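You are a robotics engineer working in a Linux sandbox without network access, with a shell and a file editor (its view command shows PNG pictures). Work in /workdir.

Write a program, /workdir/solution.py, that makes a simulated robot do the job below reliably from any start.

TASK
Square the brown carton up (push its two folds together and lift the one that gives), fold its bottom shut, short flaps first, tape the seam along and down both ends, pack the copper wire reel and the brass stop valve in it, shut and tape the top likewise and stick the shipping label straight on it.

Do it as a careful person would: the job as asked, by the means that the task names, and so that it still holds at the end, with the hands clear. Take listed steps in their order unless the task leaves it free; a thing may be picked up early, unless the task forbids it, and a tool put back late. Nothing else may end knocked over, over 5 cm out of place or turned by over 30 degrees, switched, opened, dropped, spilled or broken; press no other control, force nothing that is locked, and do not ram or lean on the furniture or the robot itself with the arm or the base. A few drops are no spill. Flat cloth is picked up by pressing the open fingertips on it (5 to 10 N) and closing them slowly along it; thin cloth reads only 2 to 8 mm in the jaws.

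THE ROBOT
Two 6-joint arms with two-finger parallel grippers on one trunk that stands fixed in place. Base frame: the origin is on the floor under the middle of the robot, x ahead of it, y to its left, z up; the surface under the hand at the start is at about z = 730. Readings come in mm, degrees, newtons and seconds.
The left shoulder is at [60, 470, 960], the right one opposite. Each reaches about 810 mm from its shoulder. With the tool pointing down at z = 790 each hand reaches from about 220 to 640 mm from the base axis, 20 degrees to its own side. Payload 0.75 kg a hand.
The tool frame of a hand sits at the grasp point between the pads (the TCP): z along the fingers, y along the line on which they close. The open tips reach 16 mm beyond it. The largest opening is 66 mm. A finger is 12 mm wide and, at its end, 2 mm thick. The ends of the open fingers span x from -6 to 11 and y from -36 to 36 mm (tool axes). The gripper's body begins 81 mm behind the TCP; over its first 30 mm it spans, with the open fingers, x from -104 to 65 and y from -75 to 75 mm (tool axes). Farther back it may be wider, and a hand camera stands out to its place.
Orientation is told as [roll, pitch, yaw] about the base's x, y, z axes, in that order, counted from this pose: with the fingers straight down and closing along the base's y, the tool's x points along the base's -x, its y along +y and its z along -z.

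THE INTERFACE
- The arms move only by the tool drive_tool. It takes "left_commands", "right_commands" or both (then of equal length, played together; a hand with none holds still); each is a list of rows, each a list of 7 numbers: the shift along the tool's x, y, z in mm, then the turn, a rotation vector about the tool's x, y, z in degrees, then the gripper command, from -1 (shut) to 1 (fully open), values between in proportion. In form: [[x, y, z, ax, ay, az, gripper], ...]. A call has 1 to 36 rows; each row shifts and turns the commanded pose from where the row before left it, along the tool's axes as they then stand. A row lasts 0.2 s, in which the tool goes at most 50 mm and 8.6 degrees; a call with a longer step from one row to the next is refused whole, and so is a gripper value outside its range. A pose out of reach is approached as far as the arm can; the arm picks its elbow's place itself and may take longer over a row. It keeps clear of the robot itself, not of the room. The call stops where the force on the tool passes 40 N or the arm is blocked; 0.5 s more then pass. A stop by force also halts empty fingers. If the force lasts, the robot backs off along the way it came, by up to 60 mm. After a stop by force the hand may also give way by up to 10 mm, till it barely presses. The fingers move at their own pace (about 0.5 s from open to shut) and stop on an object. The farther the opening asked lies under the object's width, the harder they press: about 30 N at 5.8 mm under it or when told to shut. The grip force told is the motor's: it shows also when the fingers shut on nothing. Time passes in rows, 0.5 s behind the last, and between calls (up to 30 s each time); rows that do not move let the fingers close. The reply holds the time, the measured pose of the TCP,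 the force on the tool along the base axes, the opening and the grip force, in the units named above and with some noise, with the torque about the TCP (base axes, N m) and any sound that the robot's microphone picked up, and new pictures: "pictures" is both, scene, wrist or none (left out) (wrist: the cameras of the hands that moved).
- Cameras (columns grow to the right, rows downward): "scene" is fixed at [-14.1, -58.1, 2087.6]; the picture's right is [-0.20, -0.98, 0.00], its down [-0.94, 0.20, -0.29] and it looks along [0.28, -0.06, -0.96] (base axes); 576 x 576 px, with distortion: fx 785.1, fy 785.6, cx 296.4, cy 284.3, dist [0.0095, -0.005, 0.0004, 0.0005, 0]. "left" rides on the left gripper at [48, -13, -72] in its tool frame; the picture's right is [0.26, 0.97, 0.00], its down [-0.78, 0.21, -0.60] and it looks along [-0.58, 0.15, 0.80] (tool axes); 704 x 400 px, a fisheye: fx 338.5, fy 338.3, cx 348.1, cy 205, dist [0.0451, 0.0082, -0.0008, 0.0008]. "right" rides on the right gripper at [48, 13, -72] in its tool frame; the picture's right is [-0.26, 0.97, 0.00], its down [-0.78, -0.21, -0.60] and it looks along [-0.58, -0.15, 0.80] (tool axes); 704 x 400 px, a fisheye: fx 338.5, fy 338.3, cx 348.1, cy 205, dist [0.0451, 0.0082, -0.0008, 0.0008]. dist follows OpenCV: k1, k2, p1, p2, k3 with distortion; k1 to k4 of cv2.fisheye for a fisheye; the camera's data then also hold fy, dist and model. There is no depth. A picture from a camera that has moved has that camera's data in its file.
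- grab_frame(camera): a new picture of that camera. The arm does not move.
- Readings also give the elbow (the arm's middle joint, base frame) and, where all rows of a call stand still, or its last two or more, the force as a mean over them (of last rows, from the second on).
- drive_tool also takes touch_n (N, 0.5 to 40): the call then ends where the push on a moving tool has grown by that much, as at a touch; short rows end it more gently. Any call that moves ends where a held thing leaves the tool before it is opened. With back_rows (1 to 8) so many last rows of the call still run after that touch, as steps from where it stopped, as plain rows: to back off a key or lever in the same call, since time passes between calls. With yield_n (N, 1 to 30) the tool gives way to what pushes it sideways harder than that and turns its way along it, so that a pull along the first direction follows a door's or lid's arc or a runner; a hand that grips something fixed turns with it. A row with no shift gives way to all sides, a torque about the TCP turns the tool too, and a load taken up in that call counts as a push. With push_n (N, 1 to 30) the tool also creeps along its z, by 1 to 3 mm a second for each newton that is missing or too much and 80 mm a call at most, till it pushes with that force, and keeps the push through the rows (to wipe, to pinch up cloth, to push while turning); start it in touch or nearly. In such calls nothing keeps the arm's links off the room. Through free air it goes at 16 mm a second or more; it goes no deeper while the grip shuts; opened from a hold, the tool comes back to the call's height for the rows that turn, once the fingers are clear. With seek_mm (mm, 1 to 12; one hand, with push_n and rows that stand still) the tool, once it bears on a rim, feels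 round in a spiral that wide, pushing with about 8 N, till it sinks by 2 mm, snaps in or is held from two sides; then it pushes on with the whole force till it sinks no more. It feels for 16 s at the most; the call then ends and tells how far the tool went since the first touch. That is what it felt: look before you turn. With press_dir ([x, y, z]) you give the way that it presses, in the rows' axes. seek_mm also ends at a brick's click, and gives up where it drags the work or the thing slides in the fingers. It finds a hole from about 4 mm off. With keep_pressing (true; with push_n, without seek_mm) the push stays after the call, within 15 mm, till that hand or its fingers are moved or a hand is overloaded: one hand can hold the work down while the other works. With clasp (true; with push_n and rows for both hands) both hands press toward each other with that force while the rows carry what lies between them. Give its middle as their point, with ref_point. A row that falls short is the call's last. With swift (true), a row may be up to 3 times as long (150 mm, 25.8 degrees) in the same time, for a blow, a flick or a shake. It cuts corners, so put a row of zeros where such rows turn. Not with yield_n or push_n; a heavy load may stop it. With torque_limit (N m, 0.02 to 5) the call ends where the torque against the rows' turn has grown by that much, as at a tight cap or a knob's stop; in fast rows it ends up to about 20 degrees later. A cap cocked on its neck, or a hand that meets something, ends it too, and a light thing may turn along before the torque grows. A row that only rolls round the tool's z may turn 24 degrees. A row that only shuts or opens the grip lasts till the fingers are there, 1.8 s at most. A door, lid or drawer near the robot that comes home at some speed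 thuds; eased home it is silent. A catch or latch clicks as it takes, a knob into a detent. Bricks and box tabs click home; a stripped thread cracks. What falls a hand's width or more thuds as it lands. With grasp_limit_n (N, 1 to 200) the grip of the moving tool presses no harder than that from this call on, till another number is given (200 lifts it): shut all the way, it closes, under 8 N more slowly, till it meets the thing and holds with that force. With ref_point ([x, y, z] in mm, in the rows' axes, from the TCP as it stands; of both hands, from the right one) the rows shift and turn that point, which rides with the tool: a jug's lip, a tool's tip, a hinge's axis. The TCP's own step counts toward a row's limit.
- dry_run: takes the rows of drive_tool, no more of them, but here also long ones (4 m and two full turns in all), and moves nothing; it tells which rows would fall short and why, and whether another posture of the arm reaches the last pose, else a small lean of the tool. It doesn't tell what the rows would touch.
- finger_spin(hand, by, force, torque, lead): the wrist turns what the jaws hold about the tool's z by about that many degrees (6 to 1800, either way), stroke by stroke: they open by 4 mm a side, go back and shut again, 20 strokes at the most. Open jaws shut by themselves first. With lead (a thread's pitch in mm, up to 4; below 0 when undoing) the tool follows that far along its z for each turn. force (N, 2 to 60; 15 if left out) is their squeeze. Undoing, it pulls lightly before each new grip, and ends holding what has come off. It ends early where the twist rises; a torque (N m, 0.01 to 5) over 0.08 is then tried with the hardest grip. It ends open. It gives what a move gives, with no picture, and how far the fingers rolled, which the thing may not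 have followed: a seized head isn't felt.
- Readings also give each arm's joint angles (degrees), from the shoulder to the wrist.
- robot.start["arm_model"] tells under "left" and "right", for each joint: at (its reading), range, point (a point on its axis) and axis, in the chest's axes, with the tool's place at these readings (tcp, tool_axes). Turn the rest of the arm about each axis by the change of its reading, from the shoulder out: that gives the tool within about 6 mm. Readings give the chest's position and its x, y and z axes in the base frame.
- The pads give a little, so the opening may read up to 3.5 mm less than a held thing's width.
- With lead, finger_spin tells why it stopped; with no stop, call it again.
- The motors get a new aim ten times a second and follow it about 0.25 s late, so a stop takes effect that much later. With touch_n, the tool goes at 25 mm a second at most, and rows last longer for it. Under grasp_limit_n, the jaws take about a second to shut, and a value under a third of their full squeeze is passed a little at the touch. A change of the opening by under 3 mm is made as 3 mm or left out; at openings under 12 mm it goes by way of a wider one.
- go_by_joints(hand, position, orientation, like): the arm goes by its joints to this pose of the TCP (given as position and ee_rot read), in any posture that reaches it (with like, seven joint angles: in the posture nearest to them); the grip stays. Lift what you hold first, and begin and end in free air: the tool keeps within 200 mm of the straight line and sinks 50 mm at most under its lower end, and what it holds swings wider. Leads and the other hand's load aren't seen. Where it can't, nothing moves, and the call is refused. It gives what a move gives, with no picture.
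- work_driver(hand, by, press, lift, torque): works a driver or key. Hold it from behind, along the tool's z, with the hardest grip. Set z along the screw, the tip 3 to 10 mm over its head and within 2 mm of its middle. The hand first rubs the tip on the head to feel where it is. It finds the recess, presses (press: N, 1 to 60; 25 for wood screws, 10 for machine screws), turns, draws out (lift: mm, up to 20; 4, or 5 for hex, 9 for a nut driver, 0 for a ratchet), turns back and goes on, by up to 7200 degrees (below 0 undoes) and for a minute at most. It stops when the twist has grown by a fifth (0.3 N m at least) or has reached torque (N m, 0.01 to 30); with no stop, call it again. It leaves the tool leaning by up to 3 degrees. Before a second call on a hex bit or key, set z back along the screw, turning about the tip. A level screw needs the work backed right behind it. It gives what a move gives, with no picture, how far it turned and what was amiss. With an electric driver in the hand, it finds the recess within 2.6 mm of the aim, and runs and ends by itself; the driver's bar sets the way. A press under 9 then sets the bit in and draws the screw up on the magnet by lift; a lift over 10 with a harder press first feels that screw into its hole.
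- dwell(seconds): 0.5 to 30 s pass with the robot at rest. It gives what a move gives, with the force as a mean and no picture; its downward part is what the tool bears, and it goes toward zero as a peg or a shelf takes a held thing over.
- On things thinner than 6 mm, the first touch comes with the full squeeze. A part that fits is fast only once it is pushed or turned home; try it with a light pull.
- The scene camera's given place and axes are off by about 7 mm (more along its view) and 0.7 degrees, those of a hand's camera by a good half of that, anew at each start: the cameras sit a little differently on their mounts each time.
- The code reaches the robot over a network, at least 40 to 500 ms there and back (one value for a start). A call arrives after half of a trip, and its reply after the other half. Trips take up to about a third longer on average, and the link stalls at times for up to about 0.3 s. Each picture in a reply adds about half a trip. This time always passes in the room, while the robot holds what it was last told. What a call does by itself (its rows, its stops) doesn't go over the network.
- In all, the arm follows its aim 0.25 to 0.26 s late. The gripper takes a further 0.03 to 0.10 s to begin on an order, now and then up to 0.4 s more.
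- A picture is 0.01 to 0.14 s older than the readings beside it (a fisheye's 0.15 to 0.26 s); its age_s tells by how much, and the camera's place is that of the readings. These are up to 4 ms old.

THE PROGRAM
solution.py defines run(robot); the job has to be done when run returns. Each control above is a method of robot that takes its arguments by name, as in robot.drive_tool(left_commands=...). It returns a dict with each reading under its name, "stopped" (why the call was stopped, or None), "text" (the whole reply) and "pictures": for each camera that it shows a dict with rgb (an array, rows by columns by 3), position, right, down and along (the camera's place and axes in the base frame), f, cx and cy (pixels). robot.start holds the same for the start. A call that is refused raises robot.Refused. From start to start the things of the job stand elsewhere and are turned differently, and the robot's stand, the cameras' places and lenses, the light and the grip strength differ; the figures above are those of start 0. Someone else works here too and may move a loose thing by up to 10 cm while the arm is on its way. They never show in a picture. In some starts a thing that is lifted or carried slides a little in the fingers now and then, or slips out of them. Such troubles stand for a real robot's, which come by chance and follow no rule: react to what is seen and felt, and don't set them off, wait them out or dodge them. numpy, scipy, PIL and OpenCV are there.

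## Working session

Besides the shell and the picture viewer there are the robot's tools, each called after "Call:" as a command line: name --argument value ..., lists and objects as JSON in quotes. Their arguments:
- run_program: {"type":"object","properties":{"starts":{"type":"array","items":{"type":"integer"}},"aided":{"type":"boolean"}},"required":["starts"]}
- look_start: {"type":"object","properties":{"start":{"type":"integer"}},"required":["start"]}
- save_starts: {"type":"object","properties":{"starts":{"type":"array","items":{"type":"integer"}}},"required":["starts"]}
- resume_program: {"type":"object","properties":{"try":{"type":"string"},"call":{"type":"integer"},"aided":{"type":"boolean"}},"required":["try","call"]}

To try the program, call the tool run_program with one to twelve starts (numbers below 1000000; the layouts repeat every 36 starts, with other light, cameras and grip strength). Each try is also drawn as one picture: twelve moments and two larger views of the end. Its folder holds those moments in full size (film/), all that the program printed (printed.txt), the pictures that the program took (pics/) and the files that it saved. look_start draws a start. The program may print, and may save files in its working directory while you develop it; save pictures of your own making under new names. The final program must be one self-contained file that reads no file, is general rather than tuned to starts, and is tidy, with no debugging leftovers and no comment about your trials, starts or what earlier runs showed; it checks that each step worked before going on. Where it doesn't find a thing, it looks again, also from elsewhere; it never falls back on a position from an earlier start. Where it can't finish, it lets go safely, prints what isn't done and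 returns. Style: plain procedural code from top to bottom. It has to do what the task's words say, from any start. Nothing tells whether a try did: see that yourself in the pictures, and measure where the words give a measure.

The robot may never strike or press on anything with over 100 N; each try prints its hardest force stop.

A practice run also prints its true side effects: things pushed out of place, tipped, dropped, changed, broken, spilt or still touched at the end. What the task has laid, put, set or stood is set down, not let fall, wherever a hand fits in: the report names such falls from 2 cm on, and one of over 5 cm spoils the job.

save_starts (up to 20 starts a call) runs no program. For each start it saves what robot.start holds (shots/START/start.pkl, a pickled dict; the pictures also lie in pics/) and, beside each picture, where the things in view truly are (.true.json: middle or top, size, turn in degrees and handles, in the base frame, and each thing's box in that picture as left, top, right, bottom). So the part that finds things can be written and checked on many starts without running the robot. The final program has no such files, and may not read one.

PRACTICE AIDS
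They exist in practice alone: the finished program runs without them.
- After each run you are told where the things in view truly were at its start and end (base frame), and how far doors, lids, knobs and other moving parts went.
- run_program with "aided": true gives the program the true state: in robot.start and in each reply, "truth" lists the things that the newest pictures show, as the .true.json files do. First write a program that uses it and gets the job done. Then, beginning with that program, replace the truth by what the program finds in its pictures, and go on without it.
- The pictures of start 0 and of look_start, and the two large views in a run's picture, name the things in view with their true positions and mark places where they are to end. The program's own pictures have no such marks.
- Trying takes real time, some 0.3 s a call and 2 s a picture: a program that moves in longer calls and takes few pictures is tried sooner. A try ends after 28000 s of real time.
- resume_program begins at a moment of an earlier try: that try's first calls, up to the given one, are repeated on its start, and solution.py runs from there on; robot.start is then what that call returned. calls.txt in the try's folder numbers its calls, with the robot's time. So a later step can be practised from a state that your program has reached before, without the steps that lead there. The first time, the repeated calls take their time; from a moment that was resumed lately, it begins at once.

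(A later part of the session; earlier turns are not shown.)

```bash
cd /workdir && cat src/d_plan.py
```

```text
# ---------------------------------------------------------------- the things
# The standing carton has its own axes: x along its seam, from the middle of its foot. Its sides, each with a flap,
# are numbered: 0 the far end, 1 the near end, 2 the left side, 3 the right side.

THINGS = {}  # the place of each thing
GOODS = {"reel": 53, "valve": 31}  # what is to be packed, and the width of its top rim
RIM = 37.5  # how high that rim is
PACKED = {"reel": (22, 38), "valve": (12, 27)}  # how far from the carton's middle they go: out of the end flaps' swing
ROLLED = set()  # those of them that lie on their sides
GOODS_LOAD = 2, 30 * Z  # their weight, and where it hangs on the tool
BODIES = {"flat carton": [((75, 0, 7), (374, 254, 14))], "reel": [((0, 0, 19), (50, 50, 38))],
          "valve": [((0, 0, 14), (72, 28, 28)), ((0, 0, 35), (30, 30, 12))],
          "gun": [((-89, -17, 29), (130, 22, 34)), ((36, 8, 29), (100, 100, 58)), ((118, -38, 28), (72, 52, 56))],
          "label": [((0, 26, 37), (120, 118, 75)), ((0, 0, 73), (76, 114, 6))]}
UPSIDE_DOWN, UPRIGHT = 126.5, 52.5  # how high the middle of the walls stands
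LABEL_Y = 26  # the label goes this far left of the seam
FIRM_X = 285  # from here on there is surely table
NEAREST_Y = 62  # a thing that lies farther right is in the way of the standing carton


def own(place, points):
    """Points that are given in a thing's own axes, in the base frame."""
    return place[:3] + np.array(points, float) @ rot(Z, place[3]).T


def body_points(name):
    return [shell(*np.column_stack([np.subtract(middle, np.divide(size, 2)), np.add(middle, np.divide(size, 2))]).ravel())
            for middle, size in BODIES[name]]


def body(name, place):
    return [solid(own(place, middle), size, rot(Z, place[3])) for middle, size in BODIES[name]]


def note(name, place):
    THINGS[name], ROOM[name] = place, body(name, place)


def side_of(place, waist, side, shear=0):
    """The middle of a flap's hinge, and the way from there into the carton."""
    s = 1 - 2 * (side % 2)
    middle, inward = (112 * s * X, -s * heading(shear)) if side < 2 else (77 * s * heading(90 + shear), -s * Y)
    return own(place, middle + (waist + (46.5 if side < 2 else 50.5)) * Z), rot(Z, place[3]) @ inward


# ---------------------------------------------------------------- the ways of the hands

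FOLD_EDGE = np.array([-3, 0, 16.0])  # the edge of the fingertips that bears on a fold
OFF_MIDDLE = 16  # the folds are held this much toward the bottom flaps
OPENING = [  # shear, squeeze, slope of the diagonal, height, lean of each hand, share of the way to where it is to stand
    (2, 15, 0, 0, 65, 65, 0), (10, 15, 4, 12, 65, 65, 0), (20, 14, 9, 28, 65, 65, 0), (40, 11, 16, 50, 60, 65, 0),
    (60, 8, 24, 68, 60, 65, 0), (75, 6, 15, 100, 42, 52, 0), (85, 6, 0, 150, 28, 40, 0.3), (105, 6, 0, 185, 22, 42, 0.7),
    (135, 6, 0, 215, 20, 44, 1), (135, 12, 0, 230, 20, 44, 1), (135, 12, 0, 245, 15, 15, 1)]
GUN_GRIP = np.array([-36, 17, 34.0]), DOWN  # the gun's pose in the tool's axes
GUN_LOAD = 4.3, GUN_GRIP[0] + GUN_GRIP[1] @ [20, -8, 26]
ROLLER = np.array([141, -50.5, 28])
HELD_ROLLER = GUN_GRIP[0] + GUN_GRIP[1] @ ROLLER
LEANS = {LEFT: (0, -10, -20, 10, 20, -30, 30, -45, 45), RIGHT: (-20, -10, 0, -30)}  # for the reel and the valve
TAIL = {UPSIDE_DOWN: 48, UPRIGHT: 44}  # how far down the end walls the tape goes; the top's must not meet the bottom's


def whole(stages):
    return sum(stages.values(), [])


def unzip(pairs):
    return [pair[0] for pair in pairs], [pair[1] for pair in pairs]


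def at_folds(middle, along, up, shear, squeeze, leans, wide=0, dip=0):
    """Both hands on the two folds that are pushed together."""
    span = np.sqrt(220**2 + 150**2 + 2 * 220 * 150 * cos(shear)) + shear / 30 + wide
    turns = [frame(s * cos(lean) * along - sin(lean) * up, -s * sin(lean) * along - cos(lean) * up)
             for s, lean in zip((1, -1), leans)]
    turns[0] = rot(np.cross(Z, turns[0][:, 2]), dip) @ turns[0]
    return [(middle - s * along * span / 2 - axes @ FOLD_EDGE - off * along, axes, s * squeeze * along)
            for s, axes, off in zip((1, -1), turns, (20 * sin(dip), 0))]


def beside_folds(flat, height, wide):
    return at_folds(own(flat, [75, -OFF_MIDDLE, 4.6 + height]), heading(flat[3]), Z, 2, 0, (65, 65), wide)


def pressed(pair, *forces):
    """A pair of waypoints at which the hands also press down."""
    return [(p, axes, push - force * Z) for (p, axes, push), force in zip(pair, forces)]


def opening_way(flat, stand):
    """From the first push on the folds to the carton hanging over the place where it is to stand, open and overbent."""
    start, way = own(flat, [75, -OFF_MIDDLE, 4]), []
    for shear, squeeze, slope, height, *leans, share in OPENING:
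        along = heading(flat[3] + share * (-90 - flat[3]))
        way.append(at_folds(start + share * (stand[:3] - start) * [1, 1, 0] + height * Z, cos(slope) * along + sin(slope) * Z,
                            cos(slope) * Z - sin(slope) * along, shear, squeeze, leans))
    return way


def standing_way(place):
    """Turns the open carton bottom up, sets it down and lets it spring back."""
    over, along = place[:3] + 253 * Z, heading(place[3] - 141)
    up, seat = np.cross(Z, along), place[:3] + (UPSIDE_DOWN + OFF_MIDDLE) * Z
    return ([at_folds(over, -Y, rot(Y, roll) @ Z, 135, 12, (15 - roll / 9,) * 2) for roll in (45, 90)],
            [at_folds(seat + height * Z, along, up, 135, 10, (-8, 8), 0, dip) for height, dip in ((50, 0), (15, 9), (1, 9))],
            [at_folds(seat + height * Z, along, up, shear, 0, (-8, 8), 0, dip)
             for shear, height, dip in ((135, 1, 9), (105, 1, 9), (88, 10, 15), (85, 90, 20))])


def drag_way(hand, flat, goal, point):
    """Upright fingers that press on a point of the flat carton and slide it to the goal."""
    places = np.linspace(flat, goal, 5)
    rows = [(flat, 90, 0), (flat, 20, 0), (flat, 10, 3), *[(place, 10, 10) for place in places], (goal, 10, 0), (goal, 90, 0)]
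    axes = rot(np.cross(Z, SHOULDER[hand][0] - flat[:3]), 7) @ DOWN
    return [(own(place, [*point, height]) - axes @ TIP, axes, -press * Z) for place, height, press in rows]


def inner_finger(hinge, inward, tip, slope, turn, push):
    """The hand across a wall, pointing out of the carton, with the tip of its inner finger at a point."""
    axes = frame(-cos(slope) * inward - sin(slope) * Z, turn * np.cross(Z, inward))
    tip = hinge + tip[0] * inward + tip[1] * Z - 33 * (sin(slope) * inward - cos(slope) * Z)
    return tip - axes @ TIP, axes, -push * Z


def short_flap_way(hinge, inward, turn):
    """Folds an end flap in with the back of the inner finger; then the jaws straddle the wall and overbend it."""
    way = []
    for angle, reach, slope, off, push in ((0, 58, 50, 32, 0), (0, 58, 55, 8, 0), (0, 58, 55, 0, 3), (15, 58, 55, 0, 5),
                                           (30, 58, 55, 0, 6), (50, 58, 65, 0, 6), (70, 52, 75, 0, 7), (90, 48, 80, 0, 8)):
        along, out = np.array([sin(angle), cos(angle)]), np.array([-cos(angle), sin(angle)])
        flank = np.array([cos(slope - 20), sin(slope - 20)])
        tip = reach * along if angle + slope > 110 else 76 * along - (76 - reach) * flank + off * flank[::-1] * [-1, 1]
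        way.append(inner_finger(hinge, inward, tip + 2 * out + 2 * np.array([-sin(slope), cos(slope)]), slope, turn, push))
    return way + [inner_finger(hinge, inward, tip, slope, turn, push)
                  for tip, slope, push in (((45.5, -28), 80, 8), ((52, 30), 75, 0), ((60, 100), 70, 0))]


def long_flaps_way(place, waist, shear, angles):
    """Both hands fold the side flaps in, from the angles at which they stand; in the last row they let go."""
    way = []
    for share, off, push in ((0, 35, 0), (0, 6, 0), (0.15, 0, 2), (0.35, 0, 4), (0.55, 0, 5), (0.75, 0, 7), (1, 0, 8), (1, 0, 11),
                             (1, 70, 0)):
        way.append([])
        for side, first, x in zip((2, 3), np.minimum(angles, 45), (-60, -46)):
            hinge, inward = side_of(place, waist, side, shear)
            angle = first + share * (90 - first)
            out = sin(angle) * Z - cos(angle) * inward
            tip = hinge + x * heading(place[3]) + 58 * (cos(angle) * Z + sin(angle) * inward) + (2 + off) * out
            way[-1].append((*stick(tip, azimuth(inward), 30 + min(angle, 0) / 2), -push * out))
    return way


def spread_way(place):
    """Both hands bend the side flaps of the top outward."""
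    way = []
    for angle, off, push in ((0, 40, 0), (0, 6, 0), (10, 0, 2), (25, 0, 3), (40, 0, 4), (55, 0, 4), (40, 0, 0), (25, 0, 0),
                             (20, 40, 0)):
        way.append([])
        for side in (2, 3):
            hinge, inward = side_of(place, UPRIGHT, side)
            rim = hinge + 76 * (cos(angle) * Z - sin(angle) * inward) + 2 * (sin(angle) * Z + cos(angle) * inward)
            flank, up = cos(35) * inward - sin(35) * Z, cos(35) * Z + sin(35) * inward
            tip = rim + 18 * flank + off * up + 6 * (sin(55) * inward + cos(55) * Z)
            way[-1].append((*stick(tip, azimuth(inward), 55), -push * up))
    return way


def gun_lifting_way(gun, grip, shift):
    """From the gun lying flat to the gun on edge in the air. Its nose bears on the table till it is on edge;
    first it slides there by a shift of its place."""
    way = []
    for roll, pitch, lift, share in ((0, 0, 0, 0), (5, 5, 0, 0.1), (15, 8, 0, 1), (35, 17, 0, 1), (55, 25, 0, 1), (75, 33, 0, 1),
                                     (90, 38, 0, 1), (90, 38, 20, 1), (90, 38, 130, 1)):
        axes, foot = rot(Z, gun[3] + share * shift[3]) @ rot(Y, pitch) @ rot(X, roll), ROLLER * [1, 1, 0]
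        origin = own(gun, foot) + share * shift[:3] + (lift + 11 * np.sqrt(1 - min(axes[2, 2]**2, 1))) * Z - axes @ foot
        way.append((origin - axes @ grip[1].T @ grip[0], axes @ grip[1].T))
    return way


def strip_way(place, waist, pry=22):
    """The stages of laying a strip from the far end to the near one. To press the roller on a wall the hand rolls
    by pry against the handle, for the jaws bear the more twist the farther they are pried open."""
    top, onward, low = own(place, (waist + 52.5) * Z), -heading(place[3]), -TAIL[waist]
    stages = dict(  # the roller along the seam and over the top, the gun's lean, the push along the seam and down, the roll
        coming=[(-165, 30, 15, 0, 0, 0), (-150, low, 15, 0, 0, 0), (-135, low, 12, 0, 0, 0)],
        starting=[(-126.5, low, 12, 5, 0, -pry)],
        rising=[(-126.5, -10, 12, 5, 0, -pry - 3), (-127, -8, 12, 1, 0, 0), (-128, 2, 14, 1, 0, 0), (-125, 12, 17, 0, 0, 0),
                (-116, 18, 20, 0, 0, 0), (-106, 18, 25, 0, 0, 0)],
        first=[(-102, 12.5, 27, 0, 5, 0), (-60, 12.5, 35, 0, 6, 0), (-30, 12.5, 40, 0, 6, 0)],
        second=[(40, 12.5, 45, 0, 7, 0), (100, 12.5, 45, 0, 7, 0)],
        rounding=[(116, 12.5, 48, 0, 7, 0), (125, 12.5, 57, 0, 0, 0), (134, 5, 58, 0, 0, 0), (137, -12, 58, 0, 0, 0)],
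        bearing=[(128, -12, 58, -5, 0, pry)],
        falling=[(128, low + 4, 58, -5, 0, pry + 3)],
        cutting=[(128, low + 4, lean, -5, 0, pry + 3) for lean in (48, 43, 38, 32)],
        leaving=[(128, low, 44, 0, 0, 0), (158, low, 44, 0, 0, 0), (160, 50, 35, 0, 0, 0)])

    def waypoint(along, height, lean, push, press, roll):
        axes = frame(np.cross(Z, onward), -cos(lean) * Z - sin(lean) * onward) @ GUN_GRIP[1].T
        return (top + along * onward + height * Z - axes @ HELD_ROLLER, rot(np.cross(Z, onward), roll) @ axes,
                push * onward - press * Z)

    return {name: [waypoint(*row) for row in stage] for name, stage in stages.items()}


def holding_way(place, waist):
    """The stages of the left hand, which holds the flaps shut ahead of the roller and the carton still behind it."""
    stages = dict(ahead=[(-60, 12, 11, 5), (-60, -11, 11, 5), (-60, -11, 5, 9)],
                  yielding=[(-60, -11, 13, 0), (-60, 60, 30, 0), (-20, 90, 30, 0)],
                  behind=[(30, 60, 30, 0), (30, 0, 20, 0), (30, 0, 5, 3), (30, 0, 5, 13)], leaving=[(30, 0, 15, 0), (30, 130, 85, 0)])
    return {name: [(*stick(own(place, [x, y, waist + 52.5 + z]), place[3] - 90, 30), -press * Z) for x, y, z, press in stage]
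            for name, stage in stages.items()}


def clasp(pivot, yaw, turned, squeeze=0, off=0):
    """Both hands on the side walls: the left one is a pivot, the open right one turns the top toward the robot."""
    across, pair = heading(yaw + 90), []
    for s, angle, slope in ((1, 180, 15), (-1, 90 + turned, turned / 6)):
        down = rot(across, -angle) @ Z
        axes = frame(sin(slope) * down - s * cos(slope) * across, down)
        bearing = [2.5 - 5.5 * min(slope / 5, 1), 0, 16]
        pair.append((pivot + s * (79 + off) * across - axes @ bearing, axes, -s * squeeze * across))
    return pair


def carrying_way(start, end, turn):
    """Takes the carton at one pivot, turns it by 0 or 90 degrees and sets it down; start and end are the pivot's places."""
    def at(pivot, height, *state):
        return clasp(pivot[:3] + height * Z, pivot[3], *state)

    first = 90 - turn
    carrying = ([at(end, TABLE + 205 - end[2], turned, 9) for turned in range(0, 91, 15)] if turn else
                [at(pivot, 20, 90, 9) for pivot in np.linspace(start, end, 4)])
    return ([at(start, 25, first, 0, 40), at(start, 0, first, 0, 8)],
            [at(start, height, first, 9) for height in (0, 0, 20)], carrying + [at(end, 15, 90, 9)],
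            [at(end, -2, 90, 9), at(end, -2, 90), at(end, 0, 90, 0, 10), at(end, 20, 90, 0, 40)])


def shifted(place, point):
    return np.r_[own(place, point), place[3]]


def shifting_way(place, work, waist):
    return carrying_way(shifted(place, (waist + 40) * Z), shifted(work, (waist + 40) * Z), 0)


def tipping_way(place, work):
    """From bottom up to lying on the near end, a little short of the work place."""
    return carrying_way(shifted(place, (UPSIDE_DOWN + 18) * Z), shifted(work, [-30, 0, 114]), 90)


def righting_way(place, work):
    """From lying on the near end to upright at the work place."""
    return carrying_way(shifted(place, [41, 0, 164]), shifted(work, [-50, 0, UPRIGHT + 41]), 90)


def hold(name):
    """How wide a thing is where it is taken, and how high over its foot that is: an upright one by its rim."""
    return (44, 16) if name in ROLLED else (GOODS[name], RIM)


def grasp_way(name, foot, turn, lean, slant=0, heights=(85, 20, 0)):
    """The hand comes down on the reel or the valve, which is at foot: plumb, or with a slant of 1 along its fingers."""
    axes = rot(Z, turn) @ rot(Y, lean) @ DOWN
    up = slant * -axes[:, 2] + (1 - slant) * Z
    return [(foot[:3] + (RIM * Z + height * up if height else hold(name)[1] * Z) - axes @ (TIP - 7 * Z), axes) for height in heights]


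def pinch(tip, toward):
    """The left hand on the end of the label, which runs toward an azimuth; the hand itself stands askew to it."""
    axes = stick(tip, toward, 22, 90)[1]
    axes = axes @ rot(Y, -18)
    return tip - axes @ TIP, axes


def peeling_way(label):
    """The left hand comes to the overhanging end of the label, and draws the label off the feeder."""
    return [pinch(own(label, [0, y - 57, z + 75]), label[3] + 90)
            for y, z in ((-35, 110), (-25, 55), (-15, 8), (-5, 2), (15, -4), (0, 0), (-25, 6), (-55, 20), (-75, 52), (-100, 90),
                         (-100, 120))]


def label_way(place, aside=0, askew=0):
    """The left hand lowers the label, far end first, and in the last three rows draws back from under it.
    The label may sit aside and askew in the jaws."""
    return [pinch(own(place, [x, LABEL_Y - aside, UPRIGHT + 52.5 + z]), place[3] - askew)
            for x, z in ((-22, 110), (-22, 66), (-22, 56), (-29, 42), (-36, 26), (-40, 12), (-41, 6), (-41, 13), (-64, 15), (-68, 70))]


def dabbing_way(place):
    """The right hand presses the label on spot by spot; on the third spot it waits for the left one to let go."""
    spots = [(x, 0) for x in (46, 19, -8, -21, -34, -48, 5, 32, 57)] + [(x, y) for y in (28, -28) for x in range(-48, 58, 21)]
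    rows = [(46, 0, 70, 0)] + [(x, y, z, press) for x, y in spots for z, press in ((12, 0), (0, 5), (0, 5), (12, 0))]
    return [(*stick(own(place, [x, LABEL_Y + y, UPRIGHT + 55.5 + z]), place[3] + 90, 55), -press * Z) for x, y, z, press in rows]


# ---------------------------------------------------------------- choosing places

AMPLE = 25


def follow(hand, way):
    """Joint angles along a way, in the posture that stays farthest from the limits, and how far that is in mm."""
    first, runs = inverse(hand, way[0]), []
    for q in () if first is None else (first, flipped(first)):
        run = [q]
        for pose in way[1:]:
            run.append(inverse(hand, pose, run[-1]))
            if run[-1] is None:
                return None, -1
        steady = 100 - np.abs(np.diff(run, axis=0, prepend=[q])).max()
        runs.append((run, 4 * min(np.min(run - LOWEST), np.min(HIGHEST - run), np.abs(run)[:, 4].min(), steady, 15)))
    return max(runs, key=lambda pair: pair[1], default=(None, -1))


def margins(hand, way, width, solids, carried=()):
    """How much room an arm has along a way: to the limits of its joints, of its reach, and to the solids."""
    yield 604 - max(norm(pose[0] - 200 * pose[1][:, 2] - SHOULDER[hand][0]) for pose in way)
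    run, slack = follow(hand, way)
    yield slack
    for q in run or ():
        yield gap(*outline(hand, q, width, list(carried)), solids)


def pair_margins(pairs, widths, solids):
    for hand, way, width in zip(HANDS, unzip(pairs), widths):
        yield from margins(hand, way, width, solids)


def roomiest(options, room_for, ample):
    """The first option that leaves ample room, or else the one that leaves the most; and how much that is."""
    most, chosen = 0, None
    for option in options:
        least = ample
        for margin in room_for(option):
            least = min(least, margin)
            if least <= most:
                break
        if least > most:
            most, chosen = least, option
        if most >= ample:
            break
    return chosen, most


def choose(options, room_for, purpose, ample=AMPLE):
    chosen, _ = roomiest(options, room_for, ample)
    if chosen is None:
        raise Trouble(f"there is no room {purpose}")
    return chosen


def entry(hand, way):
    """The joint angles from which a hand can follow a way."""
    run, slack = follow(hand, way)
    if slack <= 0:
        raise Trouble(f"a place is out of the {hand} hand's reach")
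    return run[0]


def approach(left=None, right=None):
    """Brings the hands to where their ways begin."""
    travel(*[way and entry(hand, way) for hand, way in zip(HANDS, (left, right))])


def by_nearness(places, near, weights=(1, 1, 0, 4)):
    return places[np.argsort(norm((places - near) * weights), kind="stable")]


def carried_gun(grip):
    return [part @ grip[1].T + grip[0] for part in body_points("gun")]


def best_lifting_way(gun, grip):
    def room_for(way):
        yield from margins(RIGHT, way, 20, obstacles("table", "gun", "unknown", "leaflets"))
        yield from (margin + 15 for margin in margins(RIGHT, way[2:], 20, obstacles("table", "gun"), carried_gun(grip)))

    shifts = by_nearness(grid(np.arange(-175, 30, 25), np.arange(-60, 250, 30), [0], np.arange(0, -41, -10)), np.zeros(4))
    return choose([gun_lifting_way(gun, grip, shift) for shift in shifts], room_for, "to lift the gun")


def end_flap_margins(place, waist, solids):
    for side in (0, 1):
        yield max(min(margins(RIGHT, short_flap_way(*side_of(place, waist, side), turn), 66, solids)) for turn in (1, -1))


def work_margins(place, waist):
    """The room for all that is done to the carton at a place, with that side up."""
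    solids = obstacles("table", "beam", "flat carton", "carton")
    yield from (place[0] - FIRM_X - 90, gap(own(place, shell(-114, 114, -79, 79, 0, 100)), 0, solids) + 5)
    yield from margins(LEFT, whole(holding_way(place, waist)), 0, solids)
    strip = whole(strip_way(place, waist))
    yield from margins(RIGHT, strip, 20, obstacles("table", "beam", "flat carton", "carton", "gun"), carried_gun(GUN_GRIP))
    yield 600 * (1.055 - max(strain(RIGHT, q, GUN_LOAD) for q in follow(RIGHT, strip)[0] or [ASIDE]))
    yield from pair_margins(long_flaps_way(place, waist, 0, (0, 0)), (0, 0), solids)
    if waist == UPSIDE_DOWN:
        yield from pair_margins(sum(tipping_way(place, place), []), (0, 50), solids)
    else:
        yield from margins(LEFT, label_way(place), 10, solids)
        yield from (margin + 6 for margin in margins(LEFT, label_way(place), 10, ROOM["beam"]))


def work_place(waist):
    places = grid(np.arange(FIRM_X + 115, 470, 15), np.arange(-200, -30, 15), [TABLE], [-5, 0, 5, 10])
    return choose(by_nearness(places, [415, -110, TABLE, 0]), lambda place: work_margins(place, waist), "for the carton")


def standing_place(work):
    """Where the carton is first stood up and has its end flaps folded."""
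    solids = obstacles("table", "flat carton", "carton")

    def room_for(place):
        yield gap(own(place, shell(-150, 150, -85, 85, 0, 100)), 0, solids) + 5
        yield from pair_margins(sum(standing_way(place), []), (40, 40), solids)
        place = place + [0, 0, 0, 6]
        yield from end_flap_margins(place, UPSIDE_DOWN, solids)
        yield from pair_margins(sum(shifting_way(place, work, UPSIDE_DOWN), []), (0, 50), solids)

    places = grid(np.arange(FIRM_X + 95, 450, 15), np.arange(-230, -30, 15), [TABLE], [15, 20, 25, 30])
    return choose(by_nearness(places, [400, -120, TABLE, 25]), room_for, "to stand the carton up", 18)


def packing_place(start):
    """Where the carton is to stand once it is turned over."""
    solids = obstacles("table", "beam", "carton")

    def room_for(place):
        yield gap(own(place, shell(-145, 114, -79, 79, 0, 100)), 0, solids) + 5
        yield from pair_margins(spread_way(place), (0, 0), solids)
        for way in righting_way(shifted(place, -6 * X), place), tipping_way(start, place):
            yield from (margin + 8 for margin in pair_margins(sum(way, []), (0, 50), solids))
        yield from end_flap_margins(place, UPRIGHT, solids)
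        yield from work_margins(place, UPRIGHT)

    places = grid(np.arange(FIRM_X + 115, 450, 15), np.arange(-160, -60, 10), [TABLE], [0, 5])
    return choose(by_nearness(places, [FIRM_X + 115, -142, TABLE, 5]), room_for, "to pack the carton", 16)


def best_grasp(hand, name, foot, leans):
    """The turn, the lean and the slant with which a hand best comes down on a thing at foot, and the room that it has."""
    def room_for(option):
        way = grasp_way(name, foot, *option)
        q = inverse(hand, way[-1])
        yield -1 if q is None else 500 * (0.985 - strain(hand, q, GOODS_LOAD))
        yield from margins(hand, way, 66, solids)

    solids, bearing = obstacles("table", name), azimuth(foot[:3] - SHOULDER[hand][0])
    turns = [bearing + s * turn for turn in range(0, 170, 24) for s in (1, -1)[:1 + (turn > 0)]]
    if name in ROLLED:
        turns = [foot[3] + turn for turn in (0, 180, 15, -15, 195, 165)]
    return roomiest([(turn, lean, slant) for lean in leans for slant in range(1 + (abs(lean) > 25)) for turn in turns], room_for, 15)


def lifting_shift(name, hand, way):
    """How far aside a thing is to be lifted, so that it clears what overhangs it."""
    points, solids = own(THINGS[name], np.vstack(body_points(name))), obstacles("table", name)

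    def room_for(shift):
        yield from (30 + gap(points + shift + height * Z, 0, solids) for height in (20, 50, 80))
        yield from (38 + margin for margin in margins(hand, [moved(pose, shift) for pose in way[:2]], hold(name)[0], solids))

    return choose([0 * X, *20 * heading(np.arange(0, 360, 45))], room_for, f"to lift the {name}", 39)


def packing_way(name, inside, lean):
    """Into the carton, diagonally across from what is inside. The hand keeps its lean, so that the thing stays upright."""
    place = CARTON["place"]
    goals = [shifted(place, [*corner * PACKED[name], 6]) for corner in grid([1, -1], [1, -1])]
    for foot in inside.values():
        goals = [max(goals, key=lambda goal: norm(goal[:2] - foot[:2]))]
    ways = [grasp_way(name, goal, place[3] + turn, lean, 0, (205, 60, 25, 0)) for goal in goals for turn in range(0, 360, 15)]
    return choose(ways, lambda way: (margin + 6 for margin in margins(RIGHT, way, min(hold(name)[0] + 16, 66), obstacles("table"))),
                  f"to pack the {name}", 13)


def relay_place(name, lean):
    """Where the left hand, with this lean, can set a thing down for the right one to take it; None if nowhere."""
    solids = obstacles("table", name)

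    def room_for(foot):
        yield gap(foot[:3] + 20 * Z, 38, solids)
        yield best_grasp(RIGHT, name, foot, LEANS[RIGHT])[1]
        yield best_grasp(LEFT, name, foot, [lean])[1]

    feet = grid(np.arange(FIRM_X + 30, 430, 15), np.arange(NEAREST_Y + 5 - 24 * ("carton" in ROOM), 145, 12), [TABLE],
                (0, 45, 90, 135) if name in ROLLED else [0])
    return roomiest(by_nearness(feet, feet[0] + [0, 14, 0, 0], (1, 1, 0, 0)), room_for, 13)[0]


def squaring_margins(flat, stand, solids):
    yield from own(flat, [[-120, -OFF_MIDDLE, 0], [270, -OFF_MIDDLE, 0]])[:, 0] - FIRM_X
    yield from pair_margins([beside_folds(flat, 60, 20), beside_folds(flat, 0, 20)] + opening_way(flat, stand), (40, 40), solids)


def squaring_place(flat, stand):
    """The nearest place to square the flat carton up, to which it can be slid without meeting anything."""
    solids, points = obstacles("table", "flat carton"), shell(-112, 262, -127, 127, 7, 7)
    now = min(gap(own(flat, points), 0, solids), 10)

    def room_for(goal):
        yield AMPLE * (own(goal, points)[:, 1].max() <= max(own(flat, points)[:, 1].max(), THINGS["label"][1]))
        for place in np.linspace(goal, flat, 5)[:-1]:
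            yield 15 + gap(own(place, points), 0, solids) - now
        yield from squaring_margins(goal, stand, solids)

    places = grid(np.arange(310, 470, 10), np.arange(-220, 30, 10), [TABLE], np.arange(-115, -60, 5))
    return choose(by_nearness(places, flat, (1, 1, 0, 3)), room_for, "to square the carton", 15)


def sliding_ways(flat, goal):
    """Where the flat carton is slid next, and the hands' ways. If both cannot get at it, the right one brings it nearer."""
    def best_way(hand, goal, points):
        return roomiest([drag_way(hand, flat, goal, point) for point in points],
                        lambda way: margins(hand, way, 0, obstacles("table", "flat carton")), 8)

    left, left_room = best_way(LEFT, goal, [(x, y) for y in (0, -35, -90, -110) for x in (-50, -90)])
    right, right_room = best_way(RIGHT, goal, [(x, y) for y in (0, -35, 35) for x in (220, 180, 150)])
    shift = np.r_[own(goal, 75 * X) - own(flat, 75 * X), 0]
    if min(left_room, right_room) > 5 * (norm(shift) > 20):
        return goal, {LEFT: left, RIGHT: right}
    partway = flat + shift * np.clip(50 / (norm(shift) + 1), 0.5, 1)
    right = best_way(RIGHT, partway, [(75, 0), (120, 0)])[0]
    if right is None:
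        raise Trouble("there is no room to slide the carton")
    return partway, {RIGHT: right}
```

```bash
cd /workdir && cat src/f_job.py
```

```text
# ---------------------------------------------------------------- the job

def survey():
    ROOM["unknown"] = [solid((600, 0, TABLE + 60), (900, 3000, 120))]
    views = look_around()
    if not calibrate(views):
        views += look_around(8)
        if not calibrate(views):
            raise Trouble("the pictures do not tell where the hands truly are")
    for hand in HANDS:
        anchor(hand)
    learn_colours(views)
    for name in SHAPES:
        find(name, views)
    gun = THINGS["gun"]
    ROOM["unknown"] = [solid(own(gun, [0, -400, 30]), (900, 600, 60), rot(Z, gun[3]))]


def slide(flat, goal):
    goal, ways = sliding_ways(flat, goal)
    for hand in ways:
        set_jaws(hand, 0, 0)
    if LEFT not in ways:
        travel(left=ASIDE)
    approach(**ways)
    if displacement("flat carton", photograph(*HANDS, "scene")) > SMALL_SHIFT:
        return
    go(**{hand: way[1:3] for hand, way in ways.items()}, step=8, still=1)
    felt = {hand: (actual(hand)[2] - TABLE - 10) * Z for hand in ways}
    go(**{hand: [moved(pose, felt[hand]) for pose in way[3:-1]] for hand, way in ways.items()}, step=8)
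    go(**{hand: way[-1] for hand, way in ways.items()})
    note("flat carton", goal)


def feel_table(flat):
    """Lowers the fingers beside the folds till they bear on the table, and corrects each arm's height by that."""
    def borne(hand):
        return STATE["reply"][hand + "_force"][2]

    go(*beside_folds(flat, 16, 20), step=15)
    go(*beside_folds(flat, 9, 20), step=3, still=1)
    free = {hand: borne(hand) for hand in HANDS}
    for height in range(6, -11, -2):
        poses = {hand: pose for hand, pose in zip(HANDS, beside_folds(flat, height, 20)) if borne(hand) < free[hand] + 9}
        if not poses:
            break
        go(**poses, still=1)
    errors = STATE["errors"].copy()
    misses = [TABLE - actual(hand, [8, 0, 16])[2] for hand in HANDS]
    if np.abs(misses).max() > 8:
        raise Trouble("the fingers did not come down on the table")
    errors[[8, 26, 38]] += [*misses, np.mean(misses)]
    adopt(errors)


def span():
    return norm(actual(LEFT, FOLD_EDGE) - actual(RIGHT, FOLD_EDGE))


def make_room():
    for name in GOODS:
        if THINGS[name][1] < NEAREST_Y:
            pass_on(name)
    stand, goal = standing_place(work_place(UPSIDE_DOWN)), None
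    STATE["stand"] = stand
    for _ in range(7):
        flat = find("flat carton", look_at(own(THINGS["flat carton"], 75 * X)))
        if min(squaring_margins(flat, stand, obstacles("table", "flat carton"))) > 10:
            return
        goal = squaring_place(flat, stand) if goal is None else goal
        if norm((goal - flat) * [1, 1, 0, 3]) < 8:
            return
        slide(flat, goal)
    raise Trouble("the carton would not slide to where there is room")


def push_level(start, end):
    """Moves the right fingers from one pose to another bit by bit, making good what they stray."""
    miss = np.zeros(3)
    for p in np.linspace(start[0], end[0], 8)[[0, 0, *range(8)]]:
        go(right=(p + miss, end[1]), step=3)
        miss += 0.6 * (p + end[1] @ FOLD_EDGE - actual(RIGHT, FOLD_EDGE))


def square_up():
    """The left fingers rest on the table as a stop; the right ones push the carton against them and lift their fold."""
    flat, stand = THINGS["flat carton"], STATE["stand"]
    way = opening_way(flat, stand)
    for hand in HANDS:
        set_jaws(hand, 40, 0)
    approach(*unzip([beside_folds(flat, 70, 20)] + way))
    if displacement("flat carton", photograph(*HANDS, "scene")) > SMALL_SHIFT:
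        raise Trouble("the carton has been moved")
    feel_table(flat)
    met = shifted(flat, ((actual(LEFT, FOLD_EDGE) - flat[:3]) @ heading(flat[3]) + 110) * X)
    way[:4] = opening_way(met, stand)[:4]
    push_level(beside_folds(flat, 1.8, 20)[1], beside_folds(met, 3, -2)[1])
    go(pressed(way[0], 3)[0], (*aimed(RIGHT), way[0][1][2]), still=2, lead=False)
    if span() < 364:
        raise Trouble("a hand has slipped over its fold")
    go(*unzip([pressed(pair, force, 0) for pair, force in zip(way[1:4], (3, 2, 0))]), step=4, still=2, lead=False)
    if abs(span() - 342) > 16:
        raise Trouble("the carton did not open")
    del ROOM["flat carton"]
    go(*unzip(way[4:]), step=10, turn=4, still=2)
    turning, lowering, leaving = standing_way(stand)
    go(*unzip(turning), step=12)
    call("dwell", seconds=8)
    if abs(span() - 160) > 15:
        raise Trouble("the carton has slipped from between the hands")
    go(*unzip(lowering), step=8, still=1)
    go(*unzip(leaving), step=8)
    note_carton(place=stand, waist=UPSIDE_DOWN, shear=10, flaps=np.zeros(4), lying=False, taped=False)
    look_at_carton()


def fold_end_flaps():
    for side in (1, 0):
        for tries_left in (3, 2, 1, 0):
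            if CARTON["flaps"][side] > 79:
                break
            if not tries_left:
                raise Trouble("a short flap does not stay down")
            hinge, inward = side_of(CARTON["place"], CARTON["waist"], side, CARTON["shear"])
            way = choose([short_flap_way(hinge, inward, turn) for turn in (1 - 2 * (side == 0), 1 - 2 * side)],
                         lambda way: margins(RIGHT, way, 66, obstacles("table", "carton")), "to fold a short flap", 10)
            travel(ASIDE, entry(RIGHT, way))
            go(right=way[1:-2], step=6, turn=4, still=1)
            set_jaws(RIGHT, 27)
            call("dwell", seconds=3.5)
            set_jaws(RIGHT, 66)
            go(right=way[-2:], step=12)
            CARTON["flaps"][side] = 87
            look_at_carton(side)


def carry(way):
    coming, lifting, carrying, leaving = way
    set_jaws(LEFT, 0, 0)
    set_jaws(RIGHT, 50, 0)
    approach(*unzip(sum(way, [])))
    go(*unzip(coming[1:]), step=10)
    go(*unzip(lifting), step=4)
    go(*unzip(carrying), step=15, turn=6)
    go(*unzip(leaving), step=5)


def shift_carton():
    """Brings the carton to where there is room to work on it, unless it is there."""
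    waist = CARTON["waist"]
    for _ in range(3):
        if min(work_margins(CARTON["place"], waist)) > 14:
            return
        work = work_place(waist)
        if norm((CARTON["place"] - work) * [1, 1, 0, 3]) < 12:
            return
        carry(shifting_way(CARTON["place"], work, waist))
        note_carton(place=work)
        look_at_carton()
    raise Trouble("the carton does not stay where there is room")


def fold_side_flaps():
    """Both hands shut the long flaps; then the left one reaches over the seam and holds them both."""
    place, waist = CARTON["place"], CARTON["waist"]
    ways = unzip(long_flaps_way(place, waist, CARTON["shear"], CARTON["flaps"][2:]))
    for hand in HANDS:
        set_jaws(hand, 0, 0)
    approach(*ways)
    go(*[way[1:-1] for way in ways], step=6, still=3)
    if max(actual(hand)[2] for hand in HANDS) > TABLE + waist + 66:
        raise Trouble("a long flap does not shut")
    go(left=holding_way(place, waist)["ahead"], step=6)
    go(right=ways[1][-1], step=12)
    note_carton(shear=0, flaps=np.full(4, 90.0))
    if not measure_held_carton(look_at(own(place, (waist + 50) * Z), hands=[RIGHT]) + photograph(LEFT)):
        raise Trouble("the carton is not shut")


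def fold_flaps():
    fold_end_flaps()
    shift_carton()


def hover_over(name, hand, way_for):
    """Brings a hand to the second point of its way to a thing, once its camera finds the thing where the way leads."""
    for _ in range(4):
        approach(**{hand: way_for(THINGS[name])})
        shift = displacement(name, photograph(hand))
        if shift < SMALL_SHIFT:
            way = way_for(THINGS[name])
            approach(**{hand: way})
            go(**{hand: way[1]}, step=12, still=1)
            shift = displacement(name, photograph(hand))
            if shift < 7:
                return way
            go(**{hand: way[0]})
        if shift > SMALL_SHIFT and not spot(name, look_at(THINGS[name][:3], hands=[hand])):
            break
    raise Trouble(f"the {name} is not where it was")


def take_gun():
    def way_for(gun):
        way = best_lifting_way(gun, GUN_GRIP)
        return [moved(way[0], 90 * Z), moved(way[0], 35 * Z)] + way

    set_jaws(RIGHT, 66, 0)
    way = hover_over("gun", RIGHT, way_for)
    set_jaws(RIGHT, 43, 0)
    go(right=[moved(way[2], 25 * Z), way[2]], step=6, still=1)
    set_jaws(RIGHT, 0, 4)
    if not 12 < opening(RIGHT) < 28:
        set_jaws(RIGHT, 43)
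        raise Trouble("the gun's handle is not in the jaws")
    del ROOM["gun"]
    STATE.setdefault("gun's place", THINGS["gun"])
    STATE.update(grip=GUN_GRIP, seat=gun_seat())
    ARM[RIGHT].update(held="gun", load=(2, 8 * Z), carried=carried_gun(GUN_GRIP))
    go(right=way[3:-2], step=12, turn=4)
    ARM[RIGHT].update(load=GUN_LOAD)
    go(right=way[-2:], step=15, turn=4)


def put_gun_back():
    way = best_lifting_way(STATE["gun's place"], STATE["grip"])[::-1]
    approach(right=way)
    go(right=[way[1], moved(way[2], 2 * Z)], step=12, turn=4)
    ARM[RIGHT].update(load=(2, 8 * Z))
    go(right=way[3:], step=12, turn=4)
    ARM[RIGHT].update(EMPTY)
    note("gun", STATE["gun's place"])
    set_jaws(RIGHT, 43, 4)
    go(right=moved(way[-1], 90 * Z))


def press_on_wall(stage):
    """Rolls the hand farther and farther, till the roller presses hard enough; gives the strip's way with that roll."""
    def twist():
        return STATE["reply"]["right_ft_torque"] @ aimed(RIGHT)[1][:, 2]

    free, width, lever = twist(), opening(RIGHT), -(aimed(RIGHT)[1] @ ARM[RIGHT]["point"])[2] / 1000
    for pry in range(0, 28, 3):
        strip = strip_way(CARTON["place"], CARTON["waist"], pry)
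        go(right=strip[stage], step=4, turn=3, still=2)
        if abs(twist() - free) > 4.8 * lever:
            break
        if opening(RIGHT) < width + (pry - 12) / 5:
            raise Trouble("the carton gives way to the roller")
    return strip


def lay_strip():
    strip, holding = strip_way(CARTON["place"], CARTON["waist"]), holding_way(CARTON["place"], CARTON["waist"])
    ARM[RIGHT]["point"] = HELD_ROLLER
    approach(right=whole(strip))
    seat = gun_seat()
    if (seat & STATE["seat"]).sum() < 0.66 * (seat | STATE["seat"]).sum():
        STATE["grip"] = moved(GUN_GRIP, 18 * Z)
        raise Trouble("the gun has slid in the jaws")
    go(left=(*aimed(LEFT), -13 * Z))
    go(right=strip["coming"][1:], step=10, still=2)
    strip = press_on_wall("starting")
    go(right=strip["rising"], step=4, turn=3)
    go(left=(*aimed(LEFT), -6 * Z))
    STATE["sounds"] = ""
    go(right=strip["first"], step=4, turn=3)
    if "rip" not in STATE["sounds"]:
        raise Trouble("the tape does not pay out")
    CARTON["taped"] = True
    go(left=holding["yielding"], step=15)
    go(right=strip["second"], step=6, turn=3)
    go(left=holding["behind"], step=12)
    go(right=strip["rounding"], step=3.5, turn=3, still=2)
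    strip = press_on_wall("bearing")
    go(right=strip["falling"], step=3.5, turn=3)
    STATE["sounds"] = ""
    for waypoint in strip["cutting"]:
        if "snap" not in STATE["sounds"]:
            go(right=waypoint, step=4, turn=3, still=1)
    go(right=strip["leaving"], step=8)
    go(left=holding["leaving"], step=20)


def tape_seam():
    """A strip that leaves a gap, or ends short, gets a second one over it."""
    if CARTON["taped"] and tape_shown(29):
        return
    for tail in (43, 29):
        fold_side_flaps()
        take_gun()
        lay_strip()
        put_gun_back()
        if tape_shown(tail):
            return
    raise Trouble("the tape is not all along the seam and down both ends")


def turn_over():
    goal = packing_place(CARTON["place"])
    if not CARTON["lying"]:
        carry(tipping_way(CARTON["place"], goal))
        note_carton(place=shifted(goal, -6 * X), lying=True)
        look_at_carton()
    carry(righting_way(CARTON["place"], goal))
    note_carton(place=goal, waist=UPRIGHT, shear=0, flaps=np.zeros(4), lying=False, taped=False)
    look_at_carton()


def spread_flaps():
    ways = unzip(spread_way(CARTON["place"]))
    for hand in HANDS:
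        set_jaws(hand, 0, 0)
    approach(*ways)
    go(*[way[1:-3] for way in ways], step=6, still=10)
    go(*[way[-3:] for way in ways], step=10)
    CARTON["flaps"][2:] = -30
    look_at_carton(2, 3)
    if CARTON["flaps"][2:].max() > -15:
        raise Trouble("a long flap does not stay open")


def pick(name, hand):
    """Lifts the reel or the valve; gives the hand's lean."""
    grasp = []

    def way_for(place):
        grasp[:] = best_grasp(hand, name, place, LEANS[hand])[0] or ()
        if not grasp:
            raise Trouble(f"the {hand} hand cannot get at the {name}")
        return grasp_way(name, place, *grasp)

    set_jaws(hand, 66, 0)
    way = hover_over(name, hand, way_for)
    go(**{hand: way[2]}, step=8, still=1)
    set_jaws(hand, 0, 4)
    if abs(opening(hand) - hold(name)[0]) > 7:
        set_jaws(hand, 66)
        raise Trouble(f"the {name} is not in the jaws")
    shift = lifting_shift(name, hand, way)
    del ROOM[name]
    STATE["way back"] = way
    ARM[hand].update(held=name, carried=[shell(-36, 36, -36, 36, 10, 48)], load=GOODS_LOAD)
    go(**{hand: [moved(pose, shift) for pose in way[1::-1]]}, step=12)
    return grasp[1]


def set_down(hand, way):
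    approach(**{hand: way})
    go(**{hand: way[1:-1]}, step=15)
    go(**{hand: way[-1]}, step=4, still=2)
    ARM[hand].update(EMPTY)
    set_jaws(hand, min(opening(hand) + 16, 66), 4)
    go(**{hand: way[-2::-1]}, step=15)


def pass_on(name):
    """The left hand brings a thing to where the right one can take it, if there is such a place."""
    grasp = best_grasp(LEFT, name, THINGS[name], LEANS[LEFT])[0]
    if grasp is None or relay_place(name, grasp[1]) is None:
        return
    travel(right=ASIDE)
    lean = pick(name, LEFT)
    foot = relay_place(name, lean)
    if foot is None:
        raise Trouble(f"there is no room to set the {name} down")
    set_down(LEFT, grasp_way(name, foot, *best_grasp(LEFT, name, foot, [lean])[0]))
    note(name, foot)


def pack():
    inside = look_inside()
    for name in sorted(set(GOODS) - set(inside), key=lambda name: norm(THINGS[name][:3] - SHOULDER[RIGHT][0])):
        if name not in ROOM:
            find(name, look_around())
        if best_grasp(RIGHT, name, THINGS[name], LEANS[RIGHT])[1] < 10:
            pass_on(name)
        travel(left=ASIDE)
        set_down(RIGHT, packing_way(name, inside, pick(name, RIGHT)))
        inside = look_inside()
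        if name not in inside:
            raise Trouble(f"the {name} is not in the carton")
    look_at_carton()


def peel_label():
    if ARM[LEFT]["held"]:
        approach(left=peeling_way(THINGS["label"])[-1:])
    else:
        shift_carton()
        set_jaws(LEFT, 66, 0)
        travel(right=ASIDE)
        way = hover_over("label", LEFT, peeling_way)
        set_jaws(LEFT, 26, 0)
        go(left=way[2:5], step=4, still=1)
        set_jaws(LEFT, 0, 4)
        ARM[LEFT]["held"] = "label"
        go(left=way[5:], step=6)
    pinched = np.r_[actual(LEFT), THINGS["label"][3] + 90]
    for hands in [], [RIGHT]:
        found, score = search(look_at(own(pinched, 40 * X), hands=hands), HANGING_LABEL, pinched, (8, 8), 10)
        if score > 0.42:
            STATE["label's hold"] = (found - pinched)[:3] @ heading(pinched[3] + 90), found[3] - pinched[3]
            ARM[LEFT]["carried"] = [shell(-36, 40, -40, 0, 16, 114)]
            return
    ARM[LEFT].update(EMPTY)
    raise Trouble("the label is not in the jaws")


def stick_label():
    laying, dabbing = label_way(CARTON["place"], *STATE["label's hold"]), dabbing_way(CARTON["place"])
    held = ARM[LEFT]["held"]
    if held:
        approach(left=laying)
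        go(left=laying[1:-3], step=4)
        ARM[LEFT].update(EMPTY)
    set_jaws(RIGHT, 0, 0)
    approach(right=dabbing)
    go(right=dabbing[1:12], step=8)
    if held:
        set_jaws(LEFT, 10, 0)
        go(left=laying[-3], still=2)
        go(left=laying[-2:], step=5)
    go(right=dabbing[12:], step=8)
    views = look_at_carton()
    middle = shifted(CARTON["place"], [0, LABEL_Y, UPRIGHT + 52.5 - 75]) - [0, 0, 0, 90]
    place, score = search(views, (SHAPES["label"][0][:2], []), middle, (24, 24), 16)
    STATE["label"] = place - middle, score
    if score < 0.5 or abs(place[3] - middle[3]) > 5:
        raise Trouble("the label does not lie flat and straight on the top")


def erect():
    make_room()
    square_up()


# ---------------------------------------------------------------- when something goes wrong

def draw_back(hand):
    """Takes a hand away from what it may be touching."""
    p, axes = aimed(hand)
    away = [30 * Z] * 2 if ARM[hand]["held"] else [25 * unit(Z - axes[:, 2]), 40 * Z]
    with suppress(Trouble):
        go(**{hand: [(p, axes), (p + away[0], axes), (p + sum(away), axes)]}, step=8)


def let_go():
    """Puts back what the hands hold, but for the label, and takes them out of the way."""
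    for hand in HANDS:
        name = ARM[hand]["held"]
        if name in ("gun", *GOODS) and opening(hand) < 8:
            note(name, THINGS[name] if name == "gun" else np.r_[actual(hand)[:2], THINGS[name][2:]])
            ARM[hand].update(EMPTY)
        draw_back(hand)
    for hand in HANDS:
        name = ARM[hand]["held"]
        if name == "gun":
            put_gun_back()
        elif name in GOODS:
            set_down(hand, STATE["way back"])
            note(name, THINGS[name])
        if name != "label":
            set_jaws(hand, 66, 0)
    travel(ASIDE, ASIDE)


def take_stock(swing):
    """Looks for everything anew."""
    if "carton" in ROOM:
        look_at_carton(*[side for side in range(4) if not CARTON["taped"] and (side > 1 or CARTON["flaps"][side] < 79)])
    if ARM[LEFT]["held"]:
        return
    views = look_around(swing)
    for name in set(SHAPES) & set(ROOM):
        if not spot(name, views) and name in GOODS:
            del ROOM[name]


def accomplish(step):
    """Tells whether a step has worked, in one of a few attempts."""
    for attempt, swing in enumerate((0, 0, -8, 8, 0, -4)):
        try:
            if attempt:
                let_go()
            if attempt and step is not survey:
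                take_stock(swing)
            step()
            return True
        except (Trouble, STATE["robot"].Refused) as trouble:
            print(f"Trouble: {trouble}.")
    with suppress(Trouble, STATE["robot"].Refused):
        let_go()
    return False


STEPS = [("find the things", survey), ("square the carton up", erect),
         ("fold the bottom's short flaps", fold_flaps), ("shut and tape the bottom", tape_seam), ("turn the carton over", turn_over),
         ("open the top wide", spread_flaps), ("pack the reel and the valve", pack), ("fold the top's short flaps", fold_flaps),
         ("shut and tape the top", tape_seam), ("take the label", peel_label), ("stick the label on", stick_label)]


def run(robot):
    wake(robot)
    for done, (_, step) in enumerate(STEPS):
        if not accomplish(step):
            print("Not done: " + "; ".join(words for words, _ in STEPS[done:]) + ".")
            return
    with suppress(Trouble):
        travel(ASIDE, ASIDE)
    print("The carton is packed, taped and labelled.")
```

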